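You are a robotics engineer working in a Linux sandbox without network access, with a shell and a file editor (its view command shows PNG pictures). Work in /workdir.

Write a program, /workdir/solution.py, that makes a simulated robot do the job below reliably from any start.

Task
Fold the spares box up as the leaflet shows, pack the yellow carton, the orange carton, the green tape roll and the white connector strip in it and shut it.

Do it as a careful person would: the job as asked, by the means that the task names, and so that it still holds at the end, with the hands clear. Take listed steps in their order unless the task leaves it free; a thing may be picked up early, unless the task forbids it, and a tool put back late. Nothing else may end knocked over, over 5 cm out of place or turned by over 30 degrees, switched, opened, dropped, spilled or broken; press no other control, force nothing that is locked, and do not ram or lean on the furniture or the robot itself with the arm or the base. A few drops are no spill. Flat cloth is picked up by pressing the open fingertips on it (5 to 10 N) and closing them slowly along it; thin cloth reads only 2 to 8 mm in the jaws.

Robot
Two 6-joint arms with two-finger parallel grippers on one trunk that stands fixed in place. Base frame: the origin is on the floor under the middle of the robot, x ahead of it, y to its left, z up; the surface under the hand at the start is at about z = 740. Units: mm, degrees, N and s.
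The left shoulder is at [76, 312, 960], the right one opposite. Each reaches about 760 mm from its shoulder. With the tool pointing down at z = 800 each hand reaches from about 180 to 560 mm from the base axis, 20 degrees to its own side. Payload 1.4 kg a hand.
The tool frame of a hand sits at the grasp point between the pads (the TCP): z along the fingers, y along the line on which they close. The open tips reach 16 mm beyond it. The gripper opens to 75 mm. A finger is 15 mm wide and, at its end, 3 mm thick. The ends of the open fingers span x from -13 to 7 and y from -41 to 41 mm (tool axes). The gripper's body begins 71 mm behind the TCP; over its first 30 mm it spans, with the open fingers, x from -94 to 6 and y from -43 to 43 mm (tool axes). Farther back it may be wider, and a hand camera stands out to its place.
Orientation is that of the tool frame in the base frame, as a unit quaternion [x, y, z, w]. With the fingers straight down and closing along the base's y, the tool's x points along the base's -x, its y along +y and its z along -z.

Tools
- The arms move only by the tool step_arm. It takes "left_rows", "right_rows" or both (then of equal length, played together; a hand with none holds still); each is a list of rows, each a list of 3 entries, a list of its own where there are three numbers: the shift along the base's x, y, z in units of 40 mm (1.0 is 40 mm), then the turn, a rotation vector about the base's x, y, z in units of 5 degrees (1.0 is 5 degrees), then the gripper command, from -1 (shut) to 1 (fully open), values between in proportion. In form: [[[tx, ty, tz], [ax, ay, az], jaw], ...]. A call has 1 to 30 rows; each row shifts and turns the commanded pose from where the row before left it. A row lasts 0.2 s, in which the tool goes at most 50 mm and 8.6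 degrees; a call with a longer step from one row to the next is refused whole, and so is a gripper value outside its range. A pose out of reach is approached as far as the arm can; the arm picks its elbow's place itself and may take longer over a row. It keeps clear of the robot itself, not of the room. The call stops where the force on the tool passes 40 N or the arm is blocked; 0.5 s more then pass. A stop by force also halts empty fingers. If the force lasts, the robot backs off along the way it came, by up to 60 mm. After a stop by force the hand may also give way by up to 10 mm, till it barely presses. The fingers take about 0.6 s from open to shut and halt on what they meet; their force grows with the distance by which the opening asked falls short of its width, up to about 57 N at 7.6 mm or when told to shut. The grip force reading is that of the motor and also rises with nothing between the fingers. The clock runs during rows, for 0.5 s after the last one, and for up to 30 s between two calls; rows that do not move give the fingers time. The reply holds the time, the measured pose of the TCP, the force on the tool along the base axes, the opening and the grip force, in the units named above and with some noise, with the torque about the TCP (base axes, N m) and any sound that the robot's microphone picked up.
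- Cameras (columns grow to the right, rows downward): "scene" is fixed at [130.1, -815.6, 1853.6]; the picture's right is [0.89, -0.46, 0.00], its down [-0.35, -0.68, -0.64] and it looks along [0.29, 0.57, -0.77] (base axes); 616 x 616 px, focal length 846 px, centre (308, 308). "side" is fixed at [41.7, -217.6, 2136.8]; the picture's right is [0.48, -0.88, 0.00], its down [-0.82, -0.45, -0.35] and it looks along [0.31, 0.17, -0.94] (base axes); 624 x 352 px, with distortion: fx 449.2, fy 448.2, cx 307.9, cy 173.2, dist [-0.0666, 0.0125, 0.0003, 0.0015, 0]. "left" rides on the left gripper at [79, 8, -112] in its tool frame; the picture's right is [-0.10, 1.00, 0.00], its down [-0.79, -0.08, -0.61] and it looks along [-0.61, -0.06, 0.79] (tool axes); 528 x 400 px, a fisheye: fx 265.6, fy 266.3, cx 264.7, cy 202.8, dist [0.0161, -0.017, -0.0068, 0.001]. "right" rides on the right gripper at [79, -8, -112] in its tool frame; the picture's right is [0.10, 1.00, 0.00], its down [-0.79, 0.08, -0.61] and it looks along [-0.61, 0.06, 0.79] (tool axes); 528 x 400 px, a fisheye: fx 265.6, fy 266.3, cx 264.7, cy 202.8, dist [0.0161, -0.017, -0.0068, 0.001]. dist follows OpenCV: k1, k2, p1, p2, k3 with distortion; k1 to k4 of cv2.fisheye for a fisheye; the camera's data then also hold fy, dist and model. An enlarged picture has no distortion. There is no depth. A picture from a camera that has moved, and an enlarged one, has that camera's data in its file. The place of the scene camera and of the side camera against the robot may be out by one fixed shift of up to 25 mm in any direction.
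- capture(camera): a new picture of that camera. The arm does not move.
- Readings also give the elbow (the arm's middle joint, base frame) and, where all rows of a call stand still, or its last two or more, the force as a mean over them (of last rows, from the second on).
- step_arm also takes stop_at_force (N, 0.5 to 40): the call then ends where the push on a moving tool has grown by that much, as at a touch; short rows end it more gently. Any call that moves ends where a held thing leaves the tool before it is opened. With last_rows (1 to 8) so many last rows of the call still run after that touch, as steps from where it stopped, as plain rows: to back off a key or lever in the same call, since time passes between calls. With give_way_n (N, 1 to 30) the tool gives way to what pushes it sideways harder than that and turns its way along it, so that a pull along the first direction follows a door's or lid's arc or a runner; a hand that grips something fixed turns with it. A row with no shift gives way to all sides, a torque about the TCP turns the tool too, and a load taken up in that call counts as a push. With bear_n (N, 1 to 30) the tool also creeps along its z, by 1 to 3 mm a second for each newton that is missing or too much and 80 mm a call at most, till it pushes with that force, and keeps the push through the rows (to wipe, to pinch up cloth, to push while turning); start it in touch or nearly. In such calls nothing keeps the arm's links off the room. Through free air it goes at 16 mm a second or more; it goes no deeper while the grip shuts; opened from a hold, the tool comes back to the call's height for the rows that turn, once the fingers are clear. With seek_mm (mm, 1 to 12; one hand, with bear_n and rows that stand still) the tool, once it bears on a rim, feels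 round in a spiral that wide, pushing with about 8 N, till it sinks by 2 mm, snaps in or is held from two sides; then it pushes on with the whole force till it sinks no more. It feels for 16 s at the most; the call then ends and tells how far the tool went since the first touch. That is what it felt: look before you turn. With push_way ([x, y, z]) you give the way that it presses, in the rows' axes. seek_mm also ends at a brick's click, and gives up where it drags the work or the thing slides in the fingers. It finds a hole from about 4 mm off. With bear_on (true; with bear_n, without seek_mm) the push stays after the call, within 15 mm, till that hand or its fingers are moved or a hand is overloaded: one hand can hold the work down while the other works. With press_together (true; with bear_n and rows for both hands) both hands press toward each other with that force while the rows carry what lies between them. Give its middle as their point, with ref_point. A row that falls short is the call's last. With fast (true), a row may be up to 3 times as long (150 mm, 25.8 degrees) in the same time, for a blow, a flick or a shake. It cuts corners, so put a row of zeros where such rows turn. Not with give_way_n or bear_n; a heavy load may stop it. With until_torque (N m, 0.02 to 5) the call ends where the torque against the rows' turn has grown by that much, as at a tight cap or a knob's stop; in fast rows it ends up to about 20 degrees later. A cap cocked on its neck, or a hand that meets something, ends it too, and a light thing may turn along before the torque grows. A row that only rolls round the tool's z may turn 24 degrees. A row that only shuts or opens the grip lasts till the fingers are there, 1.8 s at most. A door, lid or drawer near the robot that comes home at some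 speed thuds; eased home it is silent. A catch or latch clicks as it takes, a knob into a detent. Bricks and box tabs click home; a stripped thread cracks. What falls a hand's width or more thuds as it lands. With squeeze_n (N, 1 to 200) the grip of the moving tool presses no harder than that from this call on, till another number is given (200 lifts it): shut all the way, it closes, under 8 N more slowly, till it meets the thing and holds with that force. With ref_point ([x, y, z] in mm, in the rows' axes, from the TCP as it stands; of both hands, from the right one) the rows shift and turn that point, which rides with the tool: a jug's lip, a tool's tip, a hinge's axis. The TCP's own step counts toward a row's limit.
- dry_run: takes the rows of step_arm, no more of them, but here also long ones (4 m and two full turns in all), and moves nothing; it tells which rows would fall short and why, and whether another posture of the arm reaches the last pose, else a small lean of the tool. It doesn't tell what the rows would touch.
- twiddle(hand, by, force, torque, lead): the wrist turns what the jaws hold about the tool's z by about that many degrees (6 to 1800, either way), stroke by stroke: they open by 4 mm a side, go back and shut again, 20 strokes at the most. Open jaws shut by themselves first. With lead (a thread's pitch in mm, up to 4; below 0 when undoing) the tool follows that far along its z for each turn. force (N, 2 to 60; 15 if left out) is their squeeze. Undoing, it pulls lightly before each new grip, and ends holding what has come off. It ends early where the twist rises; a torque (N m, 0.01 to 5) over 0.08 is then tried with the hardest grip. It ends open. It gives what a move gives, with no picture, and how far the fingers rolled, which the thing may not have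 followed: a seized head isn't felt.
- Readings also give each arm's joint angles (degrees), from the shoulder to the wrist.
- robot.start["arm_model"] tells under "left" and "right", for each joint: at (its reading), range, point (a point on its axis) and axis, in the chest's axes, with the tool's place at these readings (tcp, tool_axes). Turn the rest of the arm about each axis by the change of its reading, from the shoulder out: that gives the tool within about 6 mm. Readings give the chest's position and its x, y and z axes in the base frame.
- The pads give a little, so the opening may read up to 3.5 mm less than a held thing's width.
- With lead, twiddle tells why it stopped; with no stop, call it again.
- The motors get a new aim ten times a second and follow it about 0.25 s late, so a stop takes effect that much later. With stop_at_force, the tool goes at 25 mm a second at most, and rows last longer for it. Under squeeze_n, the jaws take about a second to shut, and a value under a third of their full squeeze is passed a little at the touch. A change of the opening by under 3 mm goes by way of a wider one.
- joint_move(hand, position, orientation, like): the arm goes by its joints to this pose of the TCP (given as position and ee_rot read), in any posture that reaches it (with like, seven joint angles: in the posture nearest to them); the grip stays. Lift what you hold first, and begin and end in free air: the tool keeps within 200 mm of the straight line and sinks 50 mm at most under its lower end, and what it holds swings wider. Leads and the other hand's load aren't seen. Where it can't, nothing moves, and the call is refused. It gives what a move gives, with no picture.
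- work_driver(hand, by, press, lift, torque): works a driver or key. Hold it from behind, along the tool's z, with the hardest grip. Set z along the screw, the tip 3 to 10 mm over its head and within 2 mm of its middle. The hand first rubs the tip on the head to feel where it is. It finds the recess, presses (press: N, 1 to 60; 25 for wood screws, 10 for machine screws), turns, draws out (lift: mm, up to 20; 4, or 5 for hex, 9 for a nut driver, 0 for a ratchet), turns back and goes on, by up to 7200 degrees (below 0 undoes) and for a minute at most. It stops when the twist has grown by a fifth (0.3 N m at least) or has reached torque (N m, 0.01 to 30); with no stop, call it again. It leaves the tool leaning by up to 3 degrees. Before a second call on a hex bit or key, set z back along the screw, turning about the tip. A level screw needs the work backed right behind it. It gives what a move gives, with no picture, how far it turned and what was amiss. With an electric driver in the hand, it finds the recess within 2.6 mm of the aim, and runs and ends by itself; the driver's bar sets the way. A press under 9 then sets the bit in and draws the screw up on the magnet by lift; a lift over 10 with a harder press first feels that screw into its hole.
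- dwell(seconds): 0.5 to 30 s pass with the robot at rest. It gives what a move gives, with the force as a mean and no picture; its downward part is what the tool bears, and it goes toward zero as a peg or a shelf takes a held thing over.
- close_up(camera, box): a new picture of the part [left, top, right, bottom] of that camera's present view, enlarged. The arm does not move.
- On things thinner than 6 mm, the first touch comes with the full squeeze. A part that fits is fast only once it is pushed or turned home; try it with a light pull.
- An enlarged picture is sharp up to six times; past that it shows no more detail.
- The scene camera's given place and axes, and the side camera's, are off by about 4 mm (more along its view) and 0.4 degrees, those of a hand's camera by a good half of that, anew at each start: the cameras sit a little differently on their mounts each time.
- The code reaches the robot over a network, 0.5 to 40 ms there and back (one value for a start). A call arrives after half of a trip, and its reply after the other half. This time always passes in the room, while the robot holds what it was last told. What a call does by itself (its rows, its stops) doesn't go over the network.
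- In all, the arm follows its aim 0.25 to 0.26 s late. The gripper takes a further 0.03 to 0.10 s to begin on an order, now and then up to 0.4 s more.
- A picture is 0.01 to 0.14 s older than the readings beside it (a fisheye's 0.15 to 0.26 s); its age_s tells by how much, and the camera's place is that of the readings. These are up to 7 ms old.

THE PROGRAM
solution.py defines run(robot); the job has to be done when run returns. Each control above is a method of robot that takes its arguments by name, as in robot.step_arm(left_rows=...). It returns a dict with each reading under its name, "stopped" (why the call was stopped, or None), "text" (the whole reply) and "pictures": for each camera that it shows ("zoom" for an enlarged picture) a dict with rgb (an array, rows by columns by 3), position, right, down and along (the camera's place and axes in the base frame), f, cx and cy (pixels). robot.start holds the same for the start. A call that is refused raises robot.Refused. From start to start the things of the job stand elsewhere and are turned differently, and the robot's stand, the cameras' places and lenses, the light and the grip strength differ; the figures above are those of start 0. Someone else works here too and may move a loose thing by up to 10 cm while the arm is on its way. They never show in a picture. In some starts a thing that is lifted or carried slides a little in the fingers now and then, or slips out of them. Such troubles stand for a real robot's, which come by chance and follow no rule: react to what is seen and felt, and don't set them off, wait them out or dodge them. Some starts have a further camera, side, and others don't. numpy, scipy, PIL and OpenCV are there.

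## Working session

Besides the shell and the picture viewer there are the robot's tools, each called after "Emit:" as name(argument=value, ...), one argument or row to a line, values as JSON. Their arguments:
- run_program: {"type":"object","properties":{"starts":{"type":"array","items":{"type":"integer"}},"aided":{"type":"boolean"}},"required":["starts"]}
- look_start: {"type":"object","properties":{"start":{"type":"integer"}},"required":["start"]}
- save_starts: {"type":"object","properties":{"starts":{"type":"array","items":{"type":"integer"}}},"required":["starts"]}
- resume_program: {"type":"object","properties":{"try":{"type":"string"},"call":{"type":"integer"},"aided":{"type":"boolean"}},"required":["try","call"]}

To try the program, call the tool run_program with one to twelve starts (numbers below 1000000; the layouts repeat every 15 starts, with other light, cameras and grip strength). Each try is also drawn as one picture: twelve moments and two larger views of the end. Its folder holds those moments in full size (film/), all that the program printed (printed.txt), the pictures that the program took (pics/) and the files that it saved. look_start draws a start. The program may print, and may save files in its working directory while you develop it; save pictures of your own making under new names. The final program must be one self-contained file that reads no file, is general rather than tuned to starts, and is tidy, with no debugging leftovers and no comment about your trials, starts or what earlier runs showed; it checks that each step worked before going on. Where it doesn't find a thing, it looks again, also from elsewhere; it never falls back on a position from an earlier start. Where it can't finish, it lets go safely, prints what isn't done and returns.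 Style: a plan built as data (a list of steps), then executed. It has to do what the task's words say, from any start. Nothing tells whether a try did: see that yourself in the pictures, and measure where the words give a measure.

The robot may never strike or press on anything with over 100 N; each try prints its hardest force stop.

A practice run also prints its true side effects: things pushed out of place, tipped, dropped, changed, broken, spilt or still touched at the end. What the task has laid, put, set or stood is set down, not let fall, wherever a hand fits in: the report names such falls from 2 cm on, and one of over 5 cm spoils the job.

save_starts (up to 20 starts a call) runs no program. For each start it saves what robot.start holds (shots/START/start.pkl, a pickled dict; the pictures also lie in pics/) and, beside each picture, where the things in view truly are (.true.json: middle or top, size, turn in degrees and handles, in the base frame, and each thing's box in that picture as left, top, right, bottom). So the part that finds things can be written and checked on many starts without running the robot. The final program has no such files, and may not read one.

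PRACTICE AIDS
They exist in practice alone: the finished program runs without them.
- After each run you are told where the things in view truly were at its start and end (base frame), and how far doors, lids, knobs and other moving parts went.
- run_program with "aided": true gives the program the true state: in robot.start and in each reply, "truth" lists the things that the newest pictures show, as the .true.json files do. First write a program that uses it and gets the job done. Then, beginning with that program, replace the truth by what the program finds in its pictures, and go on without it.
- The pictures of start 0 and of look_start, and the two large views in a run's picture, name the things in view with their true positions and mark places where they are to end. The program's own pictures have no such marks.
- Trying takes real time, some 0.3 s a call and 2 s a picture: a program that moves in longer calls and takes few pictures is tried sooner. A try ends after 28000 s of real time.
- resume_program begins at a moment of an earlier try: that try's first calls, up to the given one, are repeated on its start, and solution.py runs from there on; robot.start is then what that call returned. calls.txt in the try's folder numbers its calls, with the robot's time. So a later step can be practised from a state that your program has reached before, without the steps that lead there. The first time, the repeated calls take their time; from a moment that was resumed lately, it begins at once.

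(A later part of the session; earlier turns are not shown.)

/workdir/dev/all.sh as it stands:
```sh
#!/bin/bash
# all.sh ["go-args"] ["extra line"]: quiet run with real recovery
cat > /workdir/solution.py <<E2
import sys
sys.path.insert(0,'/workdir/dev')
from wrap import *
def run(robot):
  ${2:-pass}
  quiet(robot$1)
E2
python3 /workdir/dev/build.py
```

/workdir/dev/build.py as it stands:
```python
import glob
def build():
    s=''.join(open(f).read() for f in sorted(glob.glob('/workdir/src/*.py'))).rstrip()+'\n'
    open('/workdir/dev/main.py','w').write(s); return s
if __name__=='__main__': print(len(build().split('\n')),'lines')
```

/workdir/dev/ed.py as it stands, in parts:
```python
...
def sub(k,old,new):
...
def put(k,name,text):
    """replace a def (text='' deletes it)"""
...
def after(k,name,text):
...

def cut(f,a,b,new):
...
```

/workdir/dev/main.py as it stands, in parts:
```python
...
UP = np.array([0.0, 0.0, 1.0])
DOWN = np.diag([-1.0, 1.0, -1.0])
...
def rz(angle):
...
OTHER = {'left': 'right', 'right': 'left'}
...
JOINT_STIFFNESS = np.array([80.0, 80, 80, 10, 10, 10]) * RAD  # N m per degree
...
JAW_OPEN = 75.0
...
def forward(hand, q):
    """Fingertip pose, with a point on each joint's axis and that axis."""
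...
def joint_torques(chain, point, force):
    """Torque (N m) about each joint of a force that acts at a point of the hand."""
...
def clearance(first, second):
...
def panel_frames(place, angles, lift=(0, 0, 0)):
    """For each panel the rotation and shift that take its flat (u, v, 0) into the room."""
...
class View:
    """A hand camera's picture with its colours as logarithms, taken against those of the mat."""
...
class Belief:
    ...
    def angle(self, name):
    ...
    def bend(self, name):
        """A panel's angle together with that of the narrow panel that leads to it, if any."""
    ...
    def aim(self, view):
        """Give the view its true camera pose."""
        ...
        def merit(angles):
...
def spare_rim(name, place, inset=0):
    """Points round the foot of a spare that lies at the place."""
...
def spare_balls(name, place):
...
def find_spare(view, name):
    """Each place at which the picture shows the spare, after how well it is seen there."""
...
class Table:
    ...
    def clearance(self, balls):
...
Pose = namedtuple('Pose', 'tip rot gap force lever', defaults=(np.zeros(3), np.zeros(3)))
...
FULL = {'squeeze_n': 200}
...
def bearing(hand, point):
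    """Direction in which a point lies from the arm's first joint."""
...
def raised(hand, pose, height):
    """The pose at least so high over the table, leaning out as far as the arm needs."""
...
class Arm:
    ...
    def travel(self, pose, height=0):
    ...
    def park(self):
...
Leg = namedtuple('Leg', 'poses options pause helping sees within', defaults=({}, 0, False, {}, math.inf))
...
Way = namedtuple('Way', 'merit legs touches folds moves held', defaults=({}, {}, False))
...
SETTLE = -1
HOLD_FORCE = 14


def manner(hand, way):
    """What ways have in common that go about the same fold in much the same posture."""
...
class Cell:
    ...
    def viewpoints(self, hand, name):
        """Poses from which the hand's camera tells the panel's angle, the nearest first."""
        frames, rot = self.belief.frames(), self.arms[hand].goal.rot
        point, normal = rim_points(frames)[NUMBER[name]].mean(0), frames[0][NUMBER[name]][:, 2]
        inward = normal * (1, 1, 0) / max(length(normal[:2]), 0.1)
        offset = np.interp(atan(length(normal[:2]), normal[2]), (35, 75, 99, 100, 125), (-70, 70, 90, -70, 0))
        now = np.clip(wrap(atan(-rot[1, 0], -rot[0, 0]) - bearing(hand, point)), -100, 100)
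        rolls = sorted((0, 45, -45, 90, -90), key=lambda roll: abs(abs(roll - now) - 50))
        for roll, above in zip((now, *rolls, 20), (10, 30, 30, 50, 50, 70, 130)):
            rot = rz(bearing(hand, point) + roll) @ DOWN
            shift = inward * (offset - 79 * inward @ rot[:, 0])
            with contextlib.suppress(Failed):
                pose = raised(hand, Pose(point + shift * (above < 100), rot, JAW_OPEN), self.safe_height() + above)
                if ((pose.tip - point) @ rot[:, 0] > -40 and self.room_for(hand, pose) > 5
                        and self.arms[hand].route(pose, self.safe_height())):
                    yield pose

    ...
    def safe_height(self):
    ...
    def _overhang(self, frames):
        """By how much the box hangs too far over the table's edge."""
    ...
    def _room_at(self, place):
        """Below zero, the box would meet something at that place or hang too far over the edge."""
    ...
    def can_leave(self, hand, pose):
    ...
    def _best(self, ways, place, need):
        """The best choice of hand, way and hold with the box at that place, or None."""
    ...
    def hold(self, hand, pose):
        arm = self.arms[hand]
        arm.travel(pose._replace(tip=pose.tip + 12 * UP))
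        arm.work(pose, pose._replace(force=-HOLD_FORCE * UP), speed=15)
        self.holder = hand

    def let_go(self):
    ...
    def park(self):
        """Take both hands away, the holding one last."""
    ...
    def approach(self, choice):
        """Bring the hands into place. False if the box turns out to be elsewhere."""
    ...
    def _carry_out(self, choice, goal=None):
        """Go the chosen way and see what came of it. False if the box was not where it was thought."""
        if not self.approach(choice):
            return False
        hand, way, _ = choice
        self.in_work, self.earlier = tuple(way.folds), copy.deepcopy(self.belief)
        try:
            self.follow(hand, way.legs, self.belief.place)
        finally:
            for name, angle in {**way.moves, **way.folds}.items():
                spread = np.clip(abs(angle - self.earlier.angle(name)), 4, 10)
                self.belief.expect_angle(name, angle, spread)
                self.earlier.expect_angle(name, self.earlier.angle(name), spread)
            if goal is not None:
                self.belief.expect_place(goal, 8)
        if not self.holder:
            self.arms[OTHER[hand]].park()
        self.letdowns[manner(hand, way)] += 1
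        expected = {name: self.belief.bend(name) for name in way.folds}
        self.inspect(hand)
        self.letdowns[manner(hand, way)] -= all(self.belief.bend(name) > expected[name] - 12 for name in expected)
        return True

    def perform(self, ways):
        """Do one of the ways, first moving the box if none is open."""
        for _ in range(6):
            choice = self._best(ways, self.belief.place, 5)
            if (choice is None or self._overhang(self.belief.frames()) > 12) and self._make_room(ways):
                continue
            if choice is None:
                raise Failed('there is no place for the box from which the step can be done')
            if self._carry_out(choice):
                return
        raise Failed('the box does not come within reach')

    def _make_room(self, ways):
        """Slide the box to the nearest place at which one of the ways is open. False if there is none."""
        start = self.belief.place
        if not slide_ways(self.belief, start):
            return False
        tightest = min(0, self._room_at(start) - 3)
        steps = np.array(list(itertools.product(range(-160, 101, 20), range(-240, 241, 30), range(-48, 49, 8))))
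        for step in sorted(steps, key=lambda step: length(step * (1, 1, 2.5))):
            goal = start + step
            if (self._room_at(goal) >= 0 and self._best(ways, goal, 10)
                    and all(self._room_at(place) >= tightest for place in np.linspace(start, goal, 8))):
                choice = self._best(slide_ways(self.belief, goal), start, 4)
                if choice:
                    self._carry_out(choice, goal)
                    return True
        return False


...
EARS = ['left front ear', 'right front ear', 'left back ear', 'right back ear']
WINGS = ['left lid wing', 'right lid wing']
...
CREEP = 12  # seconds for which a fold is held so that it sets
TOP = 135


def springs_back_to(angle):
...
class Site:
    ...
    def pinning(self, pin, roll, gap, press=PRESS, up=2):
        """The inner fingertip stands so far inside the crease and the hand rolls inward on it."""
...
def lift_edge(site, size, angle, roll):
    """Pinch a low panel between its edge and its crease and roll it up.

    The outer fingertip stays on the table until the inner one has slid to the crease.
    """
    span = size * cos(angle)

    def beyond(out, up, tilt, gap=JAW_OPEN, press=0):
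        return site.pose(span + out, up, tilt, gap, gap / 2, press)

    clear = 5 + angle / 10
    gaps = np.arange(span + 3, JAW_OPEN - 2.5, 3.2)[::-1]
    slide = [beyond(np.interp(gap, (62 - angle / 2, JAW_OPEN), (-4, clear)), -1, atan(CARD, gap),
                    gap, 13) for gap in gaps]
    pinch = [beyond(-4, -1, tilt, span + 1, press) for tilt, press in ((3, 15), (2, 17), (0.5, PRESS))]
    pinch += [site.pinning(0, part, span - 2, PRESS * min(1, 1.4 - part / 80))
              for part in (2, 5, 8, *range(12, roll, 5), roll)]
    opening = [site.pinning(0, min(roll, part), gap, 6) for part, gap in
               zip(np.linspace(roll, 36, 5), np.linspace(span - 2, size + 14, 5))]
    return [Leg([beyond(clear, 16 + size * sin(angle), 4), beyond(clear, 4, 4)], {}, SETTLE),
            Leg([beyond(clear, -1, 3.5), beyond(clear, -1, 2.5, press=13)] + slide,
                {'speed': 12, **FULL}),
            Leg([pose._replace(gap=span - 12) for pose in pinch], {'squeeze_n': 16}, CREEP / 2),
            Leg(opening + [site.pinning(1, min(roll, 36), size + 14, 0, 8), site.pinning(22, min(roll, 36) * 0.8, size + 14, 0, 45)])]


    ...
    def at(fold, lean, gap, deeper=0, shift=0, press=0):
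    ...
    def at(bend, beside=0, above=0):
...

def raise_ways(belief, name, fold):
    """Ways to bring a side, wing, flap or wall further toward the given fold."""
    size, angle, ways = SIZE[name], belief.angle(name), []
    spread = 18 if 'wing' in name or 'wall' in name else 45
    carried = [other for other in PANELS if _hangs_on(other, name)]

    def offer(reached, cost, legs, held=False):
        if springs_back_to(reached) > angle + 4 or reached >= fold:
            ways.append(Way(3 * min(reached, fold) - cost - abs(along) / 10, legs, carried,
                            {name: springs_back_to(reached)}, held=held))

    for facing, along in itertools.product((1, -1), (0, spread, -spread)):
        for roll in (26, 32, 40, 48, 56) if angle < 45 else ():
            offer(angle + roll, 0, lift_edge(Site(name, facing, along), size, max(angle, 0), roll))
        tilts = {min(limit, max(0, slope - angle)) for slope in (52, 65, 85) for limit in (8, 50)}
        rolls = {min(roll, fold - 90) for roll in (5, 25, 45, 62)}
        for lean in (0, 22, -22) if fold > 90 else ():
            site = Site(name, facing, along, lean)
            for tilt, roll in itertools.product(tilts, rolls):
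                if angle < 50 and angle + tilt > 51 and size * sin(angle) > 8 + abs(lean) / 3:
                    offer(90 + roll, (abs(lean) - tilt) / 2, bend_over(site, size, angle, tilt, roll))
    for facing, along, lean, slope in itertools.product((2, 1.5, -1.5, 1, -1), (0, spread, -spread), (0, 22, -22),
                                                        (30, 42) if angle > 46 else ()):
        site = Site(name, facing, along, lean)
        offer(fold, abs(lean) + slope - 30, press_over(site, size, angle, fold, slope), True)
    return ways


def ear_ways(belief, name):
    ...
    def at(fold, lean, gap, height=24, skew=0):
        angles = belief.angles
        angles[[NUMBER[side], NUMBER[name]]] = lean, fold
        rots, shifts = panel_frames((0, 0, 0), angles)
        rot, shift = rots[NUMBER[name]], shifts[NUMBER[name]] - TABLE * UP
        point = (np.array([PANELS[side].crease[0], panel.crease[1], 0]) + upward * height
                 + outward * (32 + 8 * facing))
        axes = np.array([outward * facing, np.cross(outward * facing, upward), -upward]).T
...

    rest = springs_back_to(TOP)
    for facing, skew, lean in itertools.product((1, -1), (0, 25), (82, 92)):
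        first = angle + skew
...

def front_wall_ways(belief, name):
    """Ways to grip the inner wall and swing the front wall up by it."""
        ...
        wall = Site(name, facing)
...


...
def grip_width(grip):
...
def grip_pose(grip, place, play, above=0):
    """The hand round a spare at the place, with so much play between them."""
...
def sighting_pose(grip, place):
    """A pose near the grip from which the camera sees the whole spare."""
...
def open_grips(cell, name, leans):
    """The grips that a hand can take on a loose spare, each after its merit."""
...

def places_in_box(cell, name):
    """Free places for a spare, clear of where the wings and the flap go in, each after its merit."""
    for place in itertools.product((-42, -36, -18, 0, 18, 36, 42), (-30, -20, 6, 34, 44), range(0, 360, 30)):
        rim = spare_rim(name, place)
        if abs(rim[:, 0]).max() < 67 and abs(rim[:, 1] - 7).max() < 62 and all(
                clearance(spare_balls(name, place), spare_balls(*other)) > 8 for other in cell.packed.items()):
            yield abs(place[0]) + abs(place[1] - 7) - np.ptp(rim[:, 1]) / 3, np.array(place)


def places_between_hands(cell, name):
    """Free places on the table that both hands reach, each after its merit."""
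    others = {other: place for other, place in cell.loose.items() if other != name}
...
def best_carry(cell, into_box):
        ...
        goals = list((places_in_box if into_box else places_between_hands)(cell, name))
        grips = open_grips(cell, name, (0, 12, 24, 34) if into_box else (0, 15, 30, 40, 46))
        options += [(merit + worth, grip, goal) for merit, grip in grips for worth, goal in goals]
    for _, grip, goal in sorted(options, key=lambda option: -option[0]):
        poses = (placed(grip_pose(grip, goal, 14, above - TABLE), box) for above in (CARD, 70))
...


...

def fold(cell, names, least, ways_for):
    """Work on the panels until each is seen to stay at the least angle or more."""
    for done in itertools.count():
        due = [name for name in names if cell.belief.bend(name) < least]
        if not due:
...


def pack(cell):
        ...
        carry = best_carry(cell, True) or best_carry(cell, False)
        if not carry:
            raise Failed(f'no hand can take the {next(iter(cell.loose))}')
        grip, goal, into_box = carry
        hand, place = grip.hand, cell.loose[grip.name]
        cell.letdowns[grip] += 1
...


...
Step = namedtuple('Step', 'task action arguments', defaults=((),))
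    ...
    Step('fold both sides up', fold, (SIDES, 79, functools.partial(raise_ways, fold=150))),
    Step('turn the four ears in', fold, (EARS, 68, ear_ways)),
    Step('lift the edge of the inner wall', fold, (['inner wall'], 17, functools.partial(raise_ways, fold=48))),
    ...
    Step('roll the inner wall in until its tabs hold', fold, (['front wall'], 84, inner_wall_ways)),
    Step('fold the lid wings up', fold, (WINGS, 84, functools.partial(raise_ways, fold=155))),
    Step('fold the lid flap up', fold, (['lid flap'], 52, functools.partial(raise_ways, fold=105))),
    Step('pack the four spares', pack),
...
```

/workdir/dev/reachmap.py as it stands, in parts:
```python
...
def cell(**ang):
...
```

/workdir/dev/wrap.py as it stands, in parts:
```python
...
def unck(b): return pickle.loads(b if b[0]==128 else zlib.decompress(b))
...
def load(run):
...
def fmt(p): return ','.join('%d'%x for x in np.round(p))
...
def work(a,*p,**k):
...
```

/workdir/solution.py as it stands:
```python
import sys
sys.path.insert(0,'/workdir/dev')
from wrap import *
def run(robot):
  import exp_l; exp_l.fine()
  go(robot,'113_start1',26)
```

```bash
cd /workdir/dev && export OMP_NUM_THREADS=1 OPENBLAS_NUM_THREADS=1 && python3 - <<'EOF'
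from ed import *
sub('60',"""        for roll, above in zip((now, *rolls, 20), (10, 30, 30, 50, 50, 70, 130)):
            rot = rz(bearing(hand, point) + roll) @ DOWN
            shift = inward * (offset - 79 * inward @ rot[:, 0])
            with contextlib.suppress(Failed):
                pose = raised(hand, Pose(point + shift * (above < 100), rot, JAW_OPEN), self.safe_height() + above)
""","""        for back, (roll, above) in itertools.product((0, 10, 70), zip((now, *rolls), (10, 30, 30, 50, 50, 70))):
            rot = rz(bearing(hand, point) + roll) @ DOWN
            shift = back * rot[:, 0] if back else inward * (offset - 79 * inward @ rot[:, 0])
            with contextlib.suppress(Failed):
                pose = raised(hand, Pose(point + shift, rot, JAW_OPEN), self.safe_height() + above + back / 2)
""")
sub('60',"""        arm.travel(pose._replace(tip=pose.tip + 12 * UP))
        arm.work(pose, pose._replace(force=-HOLD_FORCE * UP), speed=15)
""","""        arm.travel(pose._replace(tip=pose.tip + 12 * UP))
        give = abs(joint_torques(forward(hand, arm.motors), pose.tip, UP) / JOINT_STIFFNESS).max()
        arm.work(pose, pose._replace(force=-min(HOLD_FORCE, HOLD_BEND / give) * UP), speed=15)
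""")
sub('60',"HOLD_FORCE = 14\n","HOLD_FORCE = 14\nHOLD_BEND = 6.5  # a resting joint that gives way much more than this counts as blocked\n")
sub('60',"""        if not self.approach(choice):
            return False
        hand, way, _ = choice
""","""        hand, way, _ = choice
        self.letdowns[manner(hand, way)] += 1
        if not self.approach(choice):
            self.letdowns[manner(hand, way)] -= 0.5
            return False
""")
sub('60',"""            self.arms[OTHER[hand]].park()
        self.letdowns[manner(hand, way)] += 1
""","""            self.arms[OTHER[hand]].park()
""")
sub('70',"""    opening = [site.pinning(0, min(roll, part)""","""    pinch = [pose._replace(gap=span - 12) for pose in pinch]
    opening = [site.pinning(0, min(roll, part)""")
sub('70',"""            Leg([pose._replace(gap=span - 12) for pose in pinch], {'squeeze_n': 16}, CREEP / 2),
""","""            *(Leg(pinch[part], {'squeeze_n': 16}) for part in np.s_[:3, 3:5, 5:7, 7:9]),
            Leg(pinch[9:], {'squeeze_n': 16}, CREEP / 2),
""")
cut('70',"    rest = springs_back_to(TOP)","def front_wall_ways",'''    for facing, skew, lean, top in itertools.product((1, -1), (0, 25), (82, 92), (135, 148)[:1 + ('back' in name)]):
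        first, rest = angle + skew, springs_back_to(top)
        shut = [at(angle + skew * part, lean, 40 * (1 - part), 24, skew * (1 - part))
                for part in (0.25, 0.5, 0.75, 1, 1, 1)]
        if rest > angle + 8:
            ways.append(Way(2 * (top - 135) - skew / 5 - lean / 2, [
                Leg([at(angle, lean, 40, height, skew) for height in (62, 24)], {'speed': 60}),
                Leg(shut + [at(fold, 88, 0) for fold in np.linspace(first, (first + top) / 2, 6)], FULL),
                Leg([at(fold, 88, 0) for fold in np.linspace((first + top) / 2, top + 4, 6)], {}, CREEP),
                Leg([at(fold, 88, 0) for fold in np.linspace(top, rest + 12, 5)]
                    + [at(rest + 5, 86, gap) for gap in (8, 16, 30, 40)] + [at(rest + 5, lean, 40, 66)])],
                [name, side], {name: rest}, {side: belief.angle(side)}, True))
    return ways


''')
sub('70',"TOP = 135\n","")
sub('70',"outward * (32 + 8 * facing)","outward * (35 + 8 * facing)")
sub('80',"""def fold(cell, names, least, ways_for):
    \"\"\"Work on the panels until each is seen to stay at the least angle or more.\"\"\"
    for done in itertools.count():
        due = [name for name in names if cell.belief.bend(name) < least]""","""def fold(cell, names, least, ways_for):
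    \"\"\"Work on the panels until each is seen to stay at its least angle or more.\"\"\"
    for done in itertools.count():
        due = [name for name, angle in zip(names, np.resize(least, len(names))) if cell.belief.bend(name) < angle]""")
sub('80',"(EARS, 68, ear_ways)","(EARS, (68, 68, 82, 82), ear_ways)")
sub('80',"""    Step('fold the lid wings up', fold, (WINGS, 84, functools.partial(raise_ways, fold=155))),
""","""    Step('fold the lid wings up', fold, (WINGS, 84, wing_ways)),
""")
after('70','raise_ways','''
def wing_ways(belief, name):
    """A wing should end upright, so it is pressed right down only if a gentler fold was too little."""
    return raise_ways(belief, name, 142 if belief.angle(name) < 71 else 156)
''')
EOF
python3 build.py; python3 - <<'EOF'
from wrap import *
K=pickle.load(open(f'/workdir/runs/113_start6/ck.pkl','rb')); c,_=unck(K[584]); print(c.packed)
del c.packed['yellow carton']; c.loose={'yellow carton':np.array([582,131,161.])}
print(len(list(places_in_box(c,'yellow carton'))),len(list(places_between_hands(c,'yellow carton'))),len(list(open_grips(c,'yellow carton',(0,15,30,40,46)))))
print(unck(K[438])[0].loose)
for l in load('113_start6'):
    if 440<l['n']<548:
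        v=View(l['pic'],l['hand'],l['motors'],l['way']); B=pickle.loads(l['belief']); B.aim(v)
        print(l['n'],l['hand'][0],[(int(q),fmt(p)) for q,p in find_spare(v,'yellow carton')],end=' ')
EOF
```

```text
2029 lines
{'green tape roll': array([-32.7,  43.4,  81.9]), 'white connector strip': array([-20.1, -24. ,   4.9]), 'yellow carton': array([35.2, 44.3,  0.1]), 'orange carton': array([ 48.7, -18.9,  92.4])}
4 240 2
{'white connector strip': array([617.8, 306.3, 102.8]), 'yellow carton': array([564.9, 137.2, 161.5]), 'green tape roll': array([495.8, 215.6,  57. ]), 'orange carton': array([393.6, 271.5,  88.6])}
442 l [(5, '565,134,36')] 451 l [] 459 l [] 462 l [] 465 l [] 482 l [(7, '562,134,164')] 485 r [] 494 r [] 501 r [] 504 l [(13, '560,140,162'), (14, '559,140,161')] 520 l [(7, '563,131,163')] 523 r [] 532 r [] 540 r [] 542 r [] 547 r [] 
```

```bash
cd /workdir/dev && export OMP_NUM_THREADS=1 OPENBLAS_NUM_THREADS=1 && python3 - <<'EOF'
from ed import *
sub('60',"""            if (choice is None or self._overhang(self.belief.frames()) > 12) and self._make_room(ways):
                continue""","""            if ((choice is None or self._overhang(self.belief.frames()) > 12)
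                    and self.slide_box(lambda place: self._best(ways, place, 10))):
                continue""")
sub('60','''    def _make_room(self, ways):
        """Slide the box to the nearest place at which one of the ways is open. False if there is none."""''','''    def slide_box(self, suits):
        """Slide the box to the nearest place that suits. False if there is none."""''')
sub('60',"self._room_at(goal) >= 0 and self._best(ways, goal, 10)\n","self._room_at(goal) >= 0 and suits(goal)\n")
put('75','open_grips','''
def open_grips(cell, name, box, need=1):
    """The grips that a hand can take on a loose spare with the box at a place, each after its merit."""
    place, frames, round_ = cell.loose[name], panel_frames(box, cell.belief.angles), SPARES[name].round
    for hand, angle, lean, short in itertools.product(SIDE, range(0, 360, 30 if round_ else 90),
                                                      (0, 12, 24, 34, 41, 46), (0, 16)):
        grip = Grip(hand, name, angle, lean, short)
        if not short or lean > 40 and angle % 180 == 0 and not round_:
            sweep = cell.sweep(hand, [grip_pose(grip, place, 20), sighting_pose(grip, place)], frames, [name], need)
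            if sweep and cell.can_leave(hand, sighting_pose(grip, place)):
                yield min(sweep[0], 15) - (lean + grip_width(grip) + short) / 4 - 5 * cell.letdowns[grip], grip
''')
put('75','places_in_box','''
def places_in_box(cell, name):
    """Free places for a spare, clear of where the wings and the flap go in, each after its merit."""
    for place in itertools.product((-48, -36, -18, 0, 18, 36, 48), (-38, -28, -18, 6, 34, 46), range(0, 360, 30)):
        rim = spare_rim(name, place)
        across = abs(rim[:, 0]).max()
        room = min([12] + [clearance(spare_balls(name, place), spare_balls(*other)) for other in cell.packed.items()])
        if across < 76 and abs(rim[:, 1] - 7).max() < 63 and room > 4:
            yield (abs(place[0]) + abs(place[1] - 7) - np.ptp(rim[:, 1]) / 3 + 3 * (room - max(across, 67)),
                   np.array(place))
''')
sub('75',"""        grips = open_grips(cell, name, (0, 12, 24, 34) if into_box else (0, 15, 30, 40, 46))
        options += [(merit + worth, grip, goal) for merit, grip in grips for worth, goal in goals]
""","""        options += [(merit + worth, grip, goal) for merit, grip in open_grips(cell, name, cell.belief.place)
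                    for worth, goal in goals if grip.lean < 40 or not into_box]
""")
sub('80',"""        if not carry:
            raise Failed""","""        if not carry:
            if cell.slide_box(lambda box: any(any(open_grips(cell, name, box, 8)) for name in cell.loose)):
                continue
            raise Failed""")
EOF
./all.sh; timeout 550 python3 mock.py p8 2>&1 | tail -5 | cut -c1-1500
```

```text
2035 lines
L8 457,-311,-15 |0 4s| [r rs m168] [r rs m260] [r rs m450 held] [r ls m120] [r ls m363] [r ls m446 held] |1 2s| [r lbe m-15 held] [r lfe m-41 held] [r rbe m-20 held] [r rfe m-46 held] |2 1s| [r iw m118] |3 0s| [r fw m60 held] |4 0s| [r iw m55 held] |5 0s| [r fw m0 held] |6 0s| [r slide 437,-310,-6 m20] [r llw m94] [r llw m361] [r llw m404 held] [r slide 437,-310,1 m20] [r rlw m166] [r rlw m258] [r rlw m425] |7 2s| [r lf m164] [l lf m324] |8 0s| [r pick yello t270 l0 s0] -> box -36,-38,180 [l pick white t0 l0 s0] -> table 280,0,30 [r pick white t0 l0 s0] -> box -36,46,0 [l pick orang t0 l46 s0] -> table 280,0,240 [r pick orang t180 l12 s0] -> box 36,-28,180 [l pick green t150 l34 s0] -> table 280,0,60 [r pick green t30 l0 s0] -> box 36,46,240 |9 2s| [r slide 377,-220,-14 m20] [l bw m45] |10 21s| [l bw m27] |11 0s| |12 0s| END
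```

```bash
cd /workdir; cat solution.py; cd dev; cat all.sh; ls; wc -l ../src/*
```

```text
import sys
sys.path.insert(0,'/workdir/dev')
from wrap import *
def run(robot):
  pass
  quiet(robot)
#!/bin/bash
# all.sh ["go-args"] ["extra line"]: quiet run with real recovery
cat > /workdir/solution.py <<E2
import sys
sys.path.insert(0,'/workdir/dev')
from wrap import *
def run(robot):
  ${2:-pass}
  quiet(robot$1)
E2
python3 /workdir/dev/build.py
D.pkl
__pycache__
a.png
all.sh
b.png
build.py
col.py
ed.py
ex.py
exp_fold.py
exp_l.py
exp_p1.py
exp_pinch.py
fm.py
g.py
id.py
id2.py
kin.py
kin0.py
main.py
mock.py
mot.py
ov.png
ov.py
p
pics.py
reachmap.py
rect.py
sheet.py
sol.sh
sp.py
st.py
t.py
t2.py
top.py
tr.py
vis.py
vt.py
wrap.py
    81 ../src/10_base.py
    99 ../src/20_arm.py
   123 ../src/30_blank.py
   356 ../src/40_vision.py
   113 ../src/45_table.py
   242 ../src/50_motion.py
   378 ../src/60_cell.py
   404 ../src/70_folds.py
   147 ../src/75_pack.py
    91 ../src/80_steps.py
  2034 total
```

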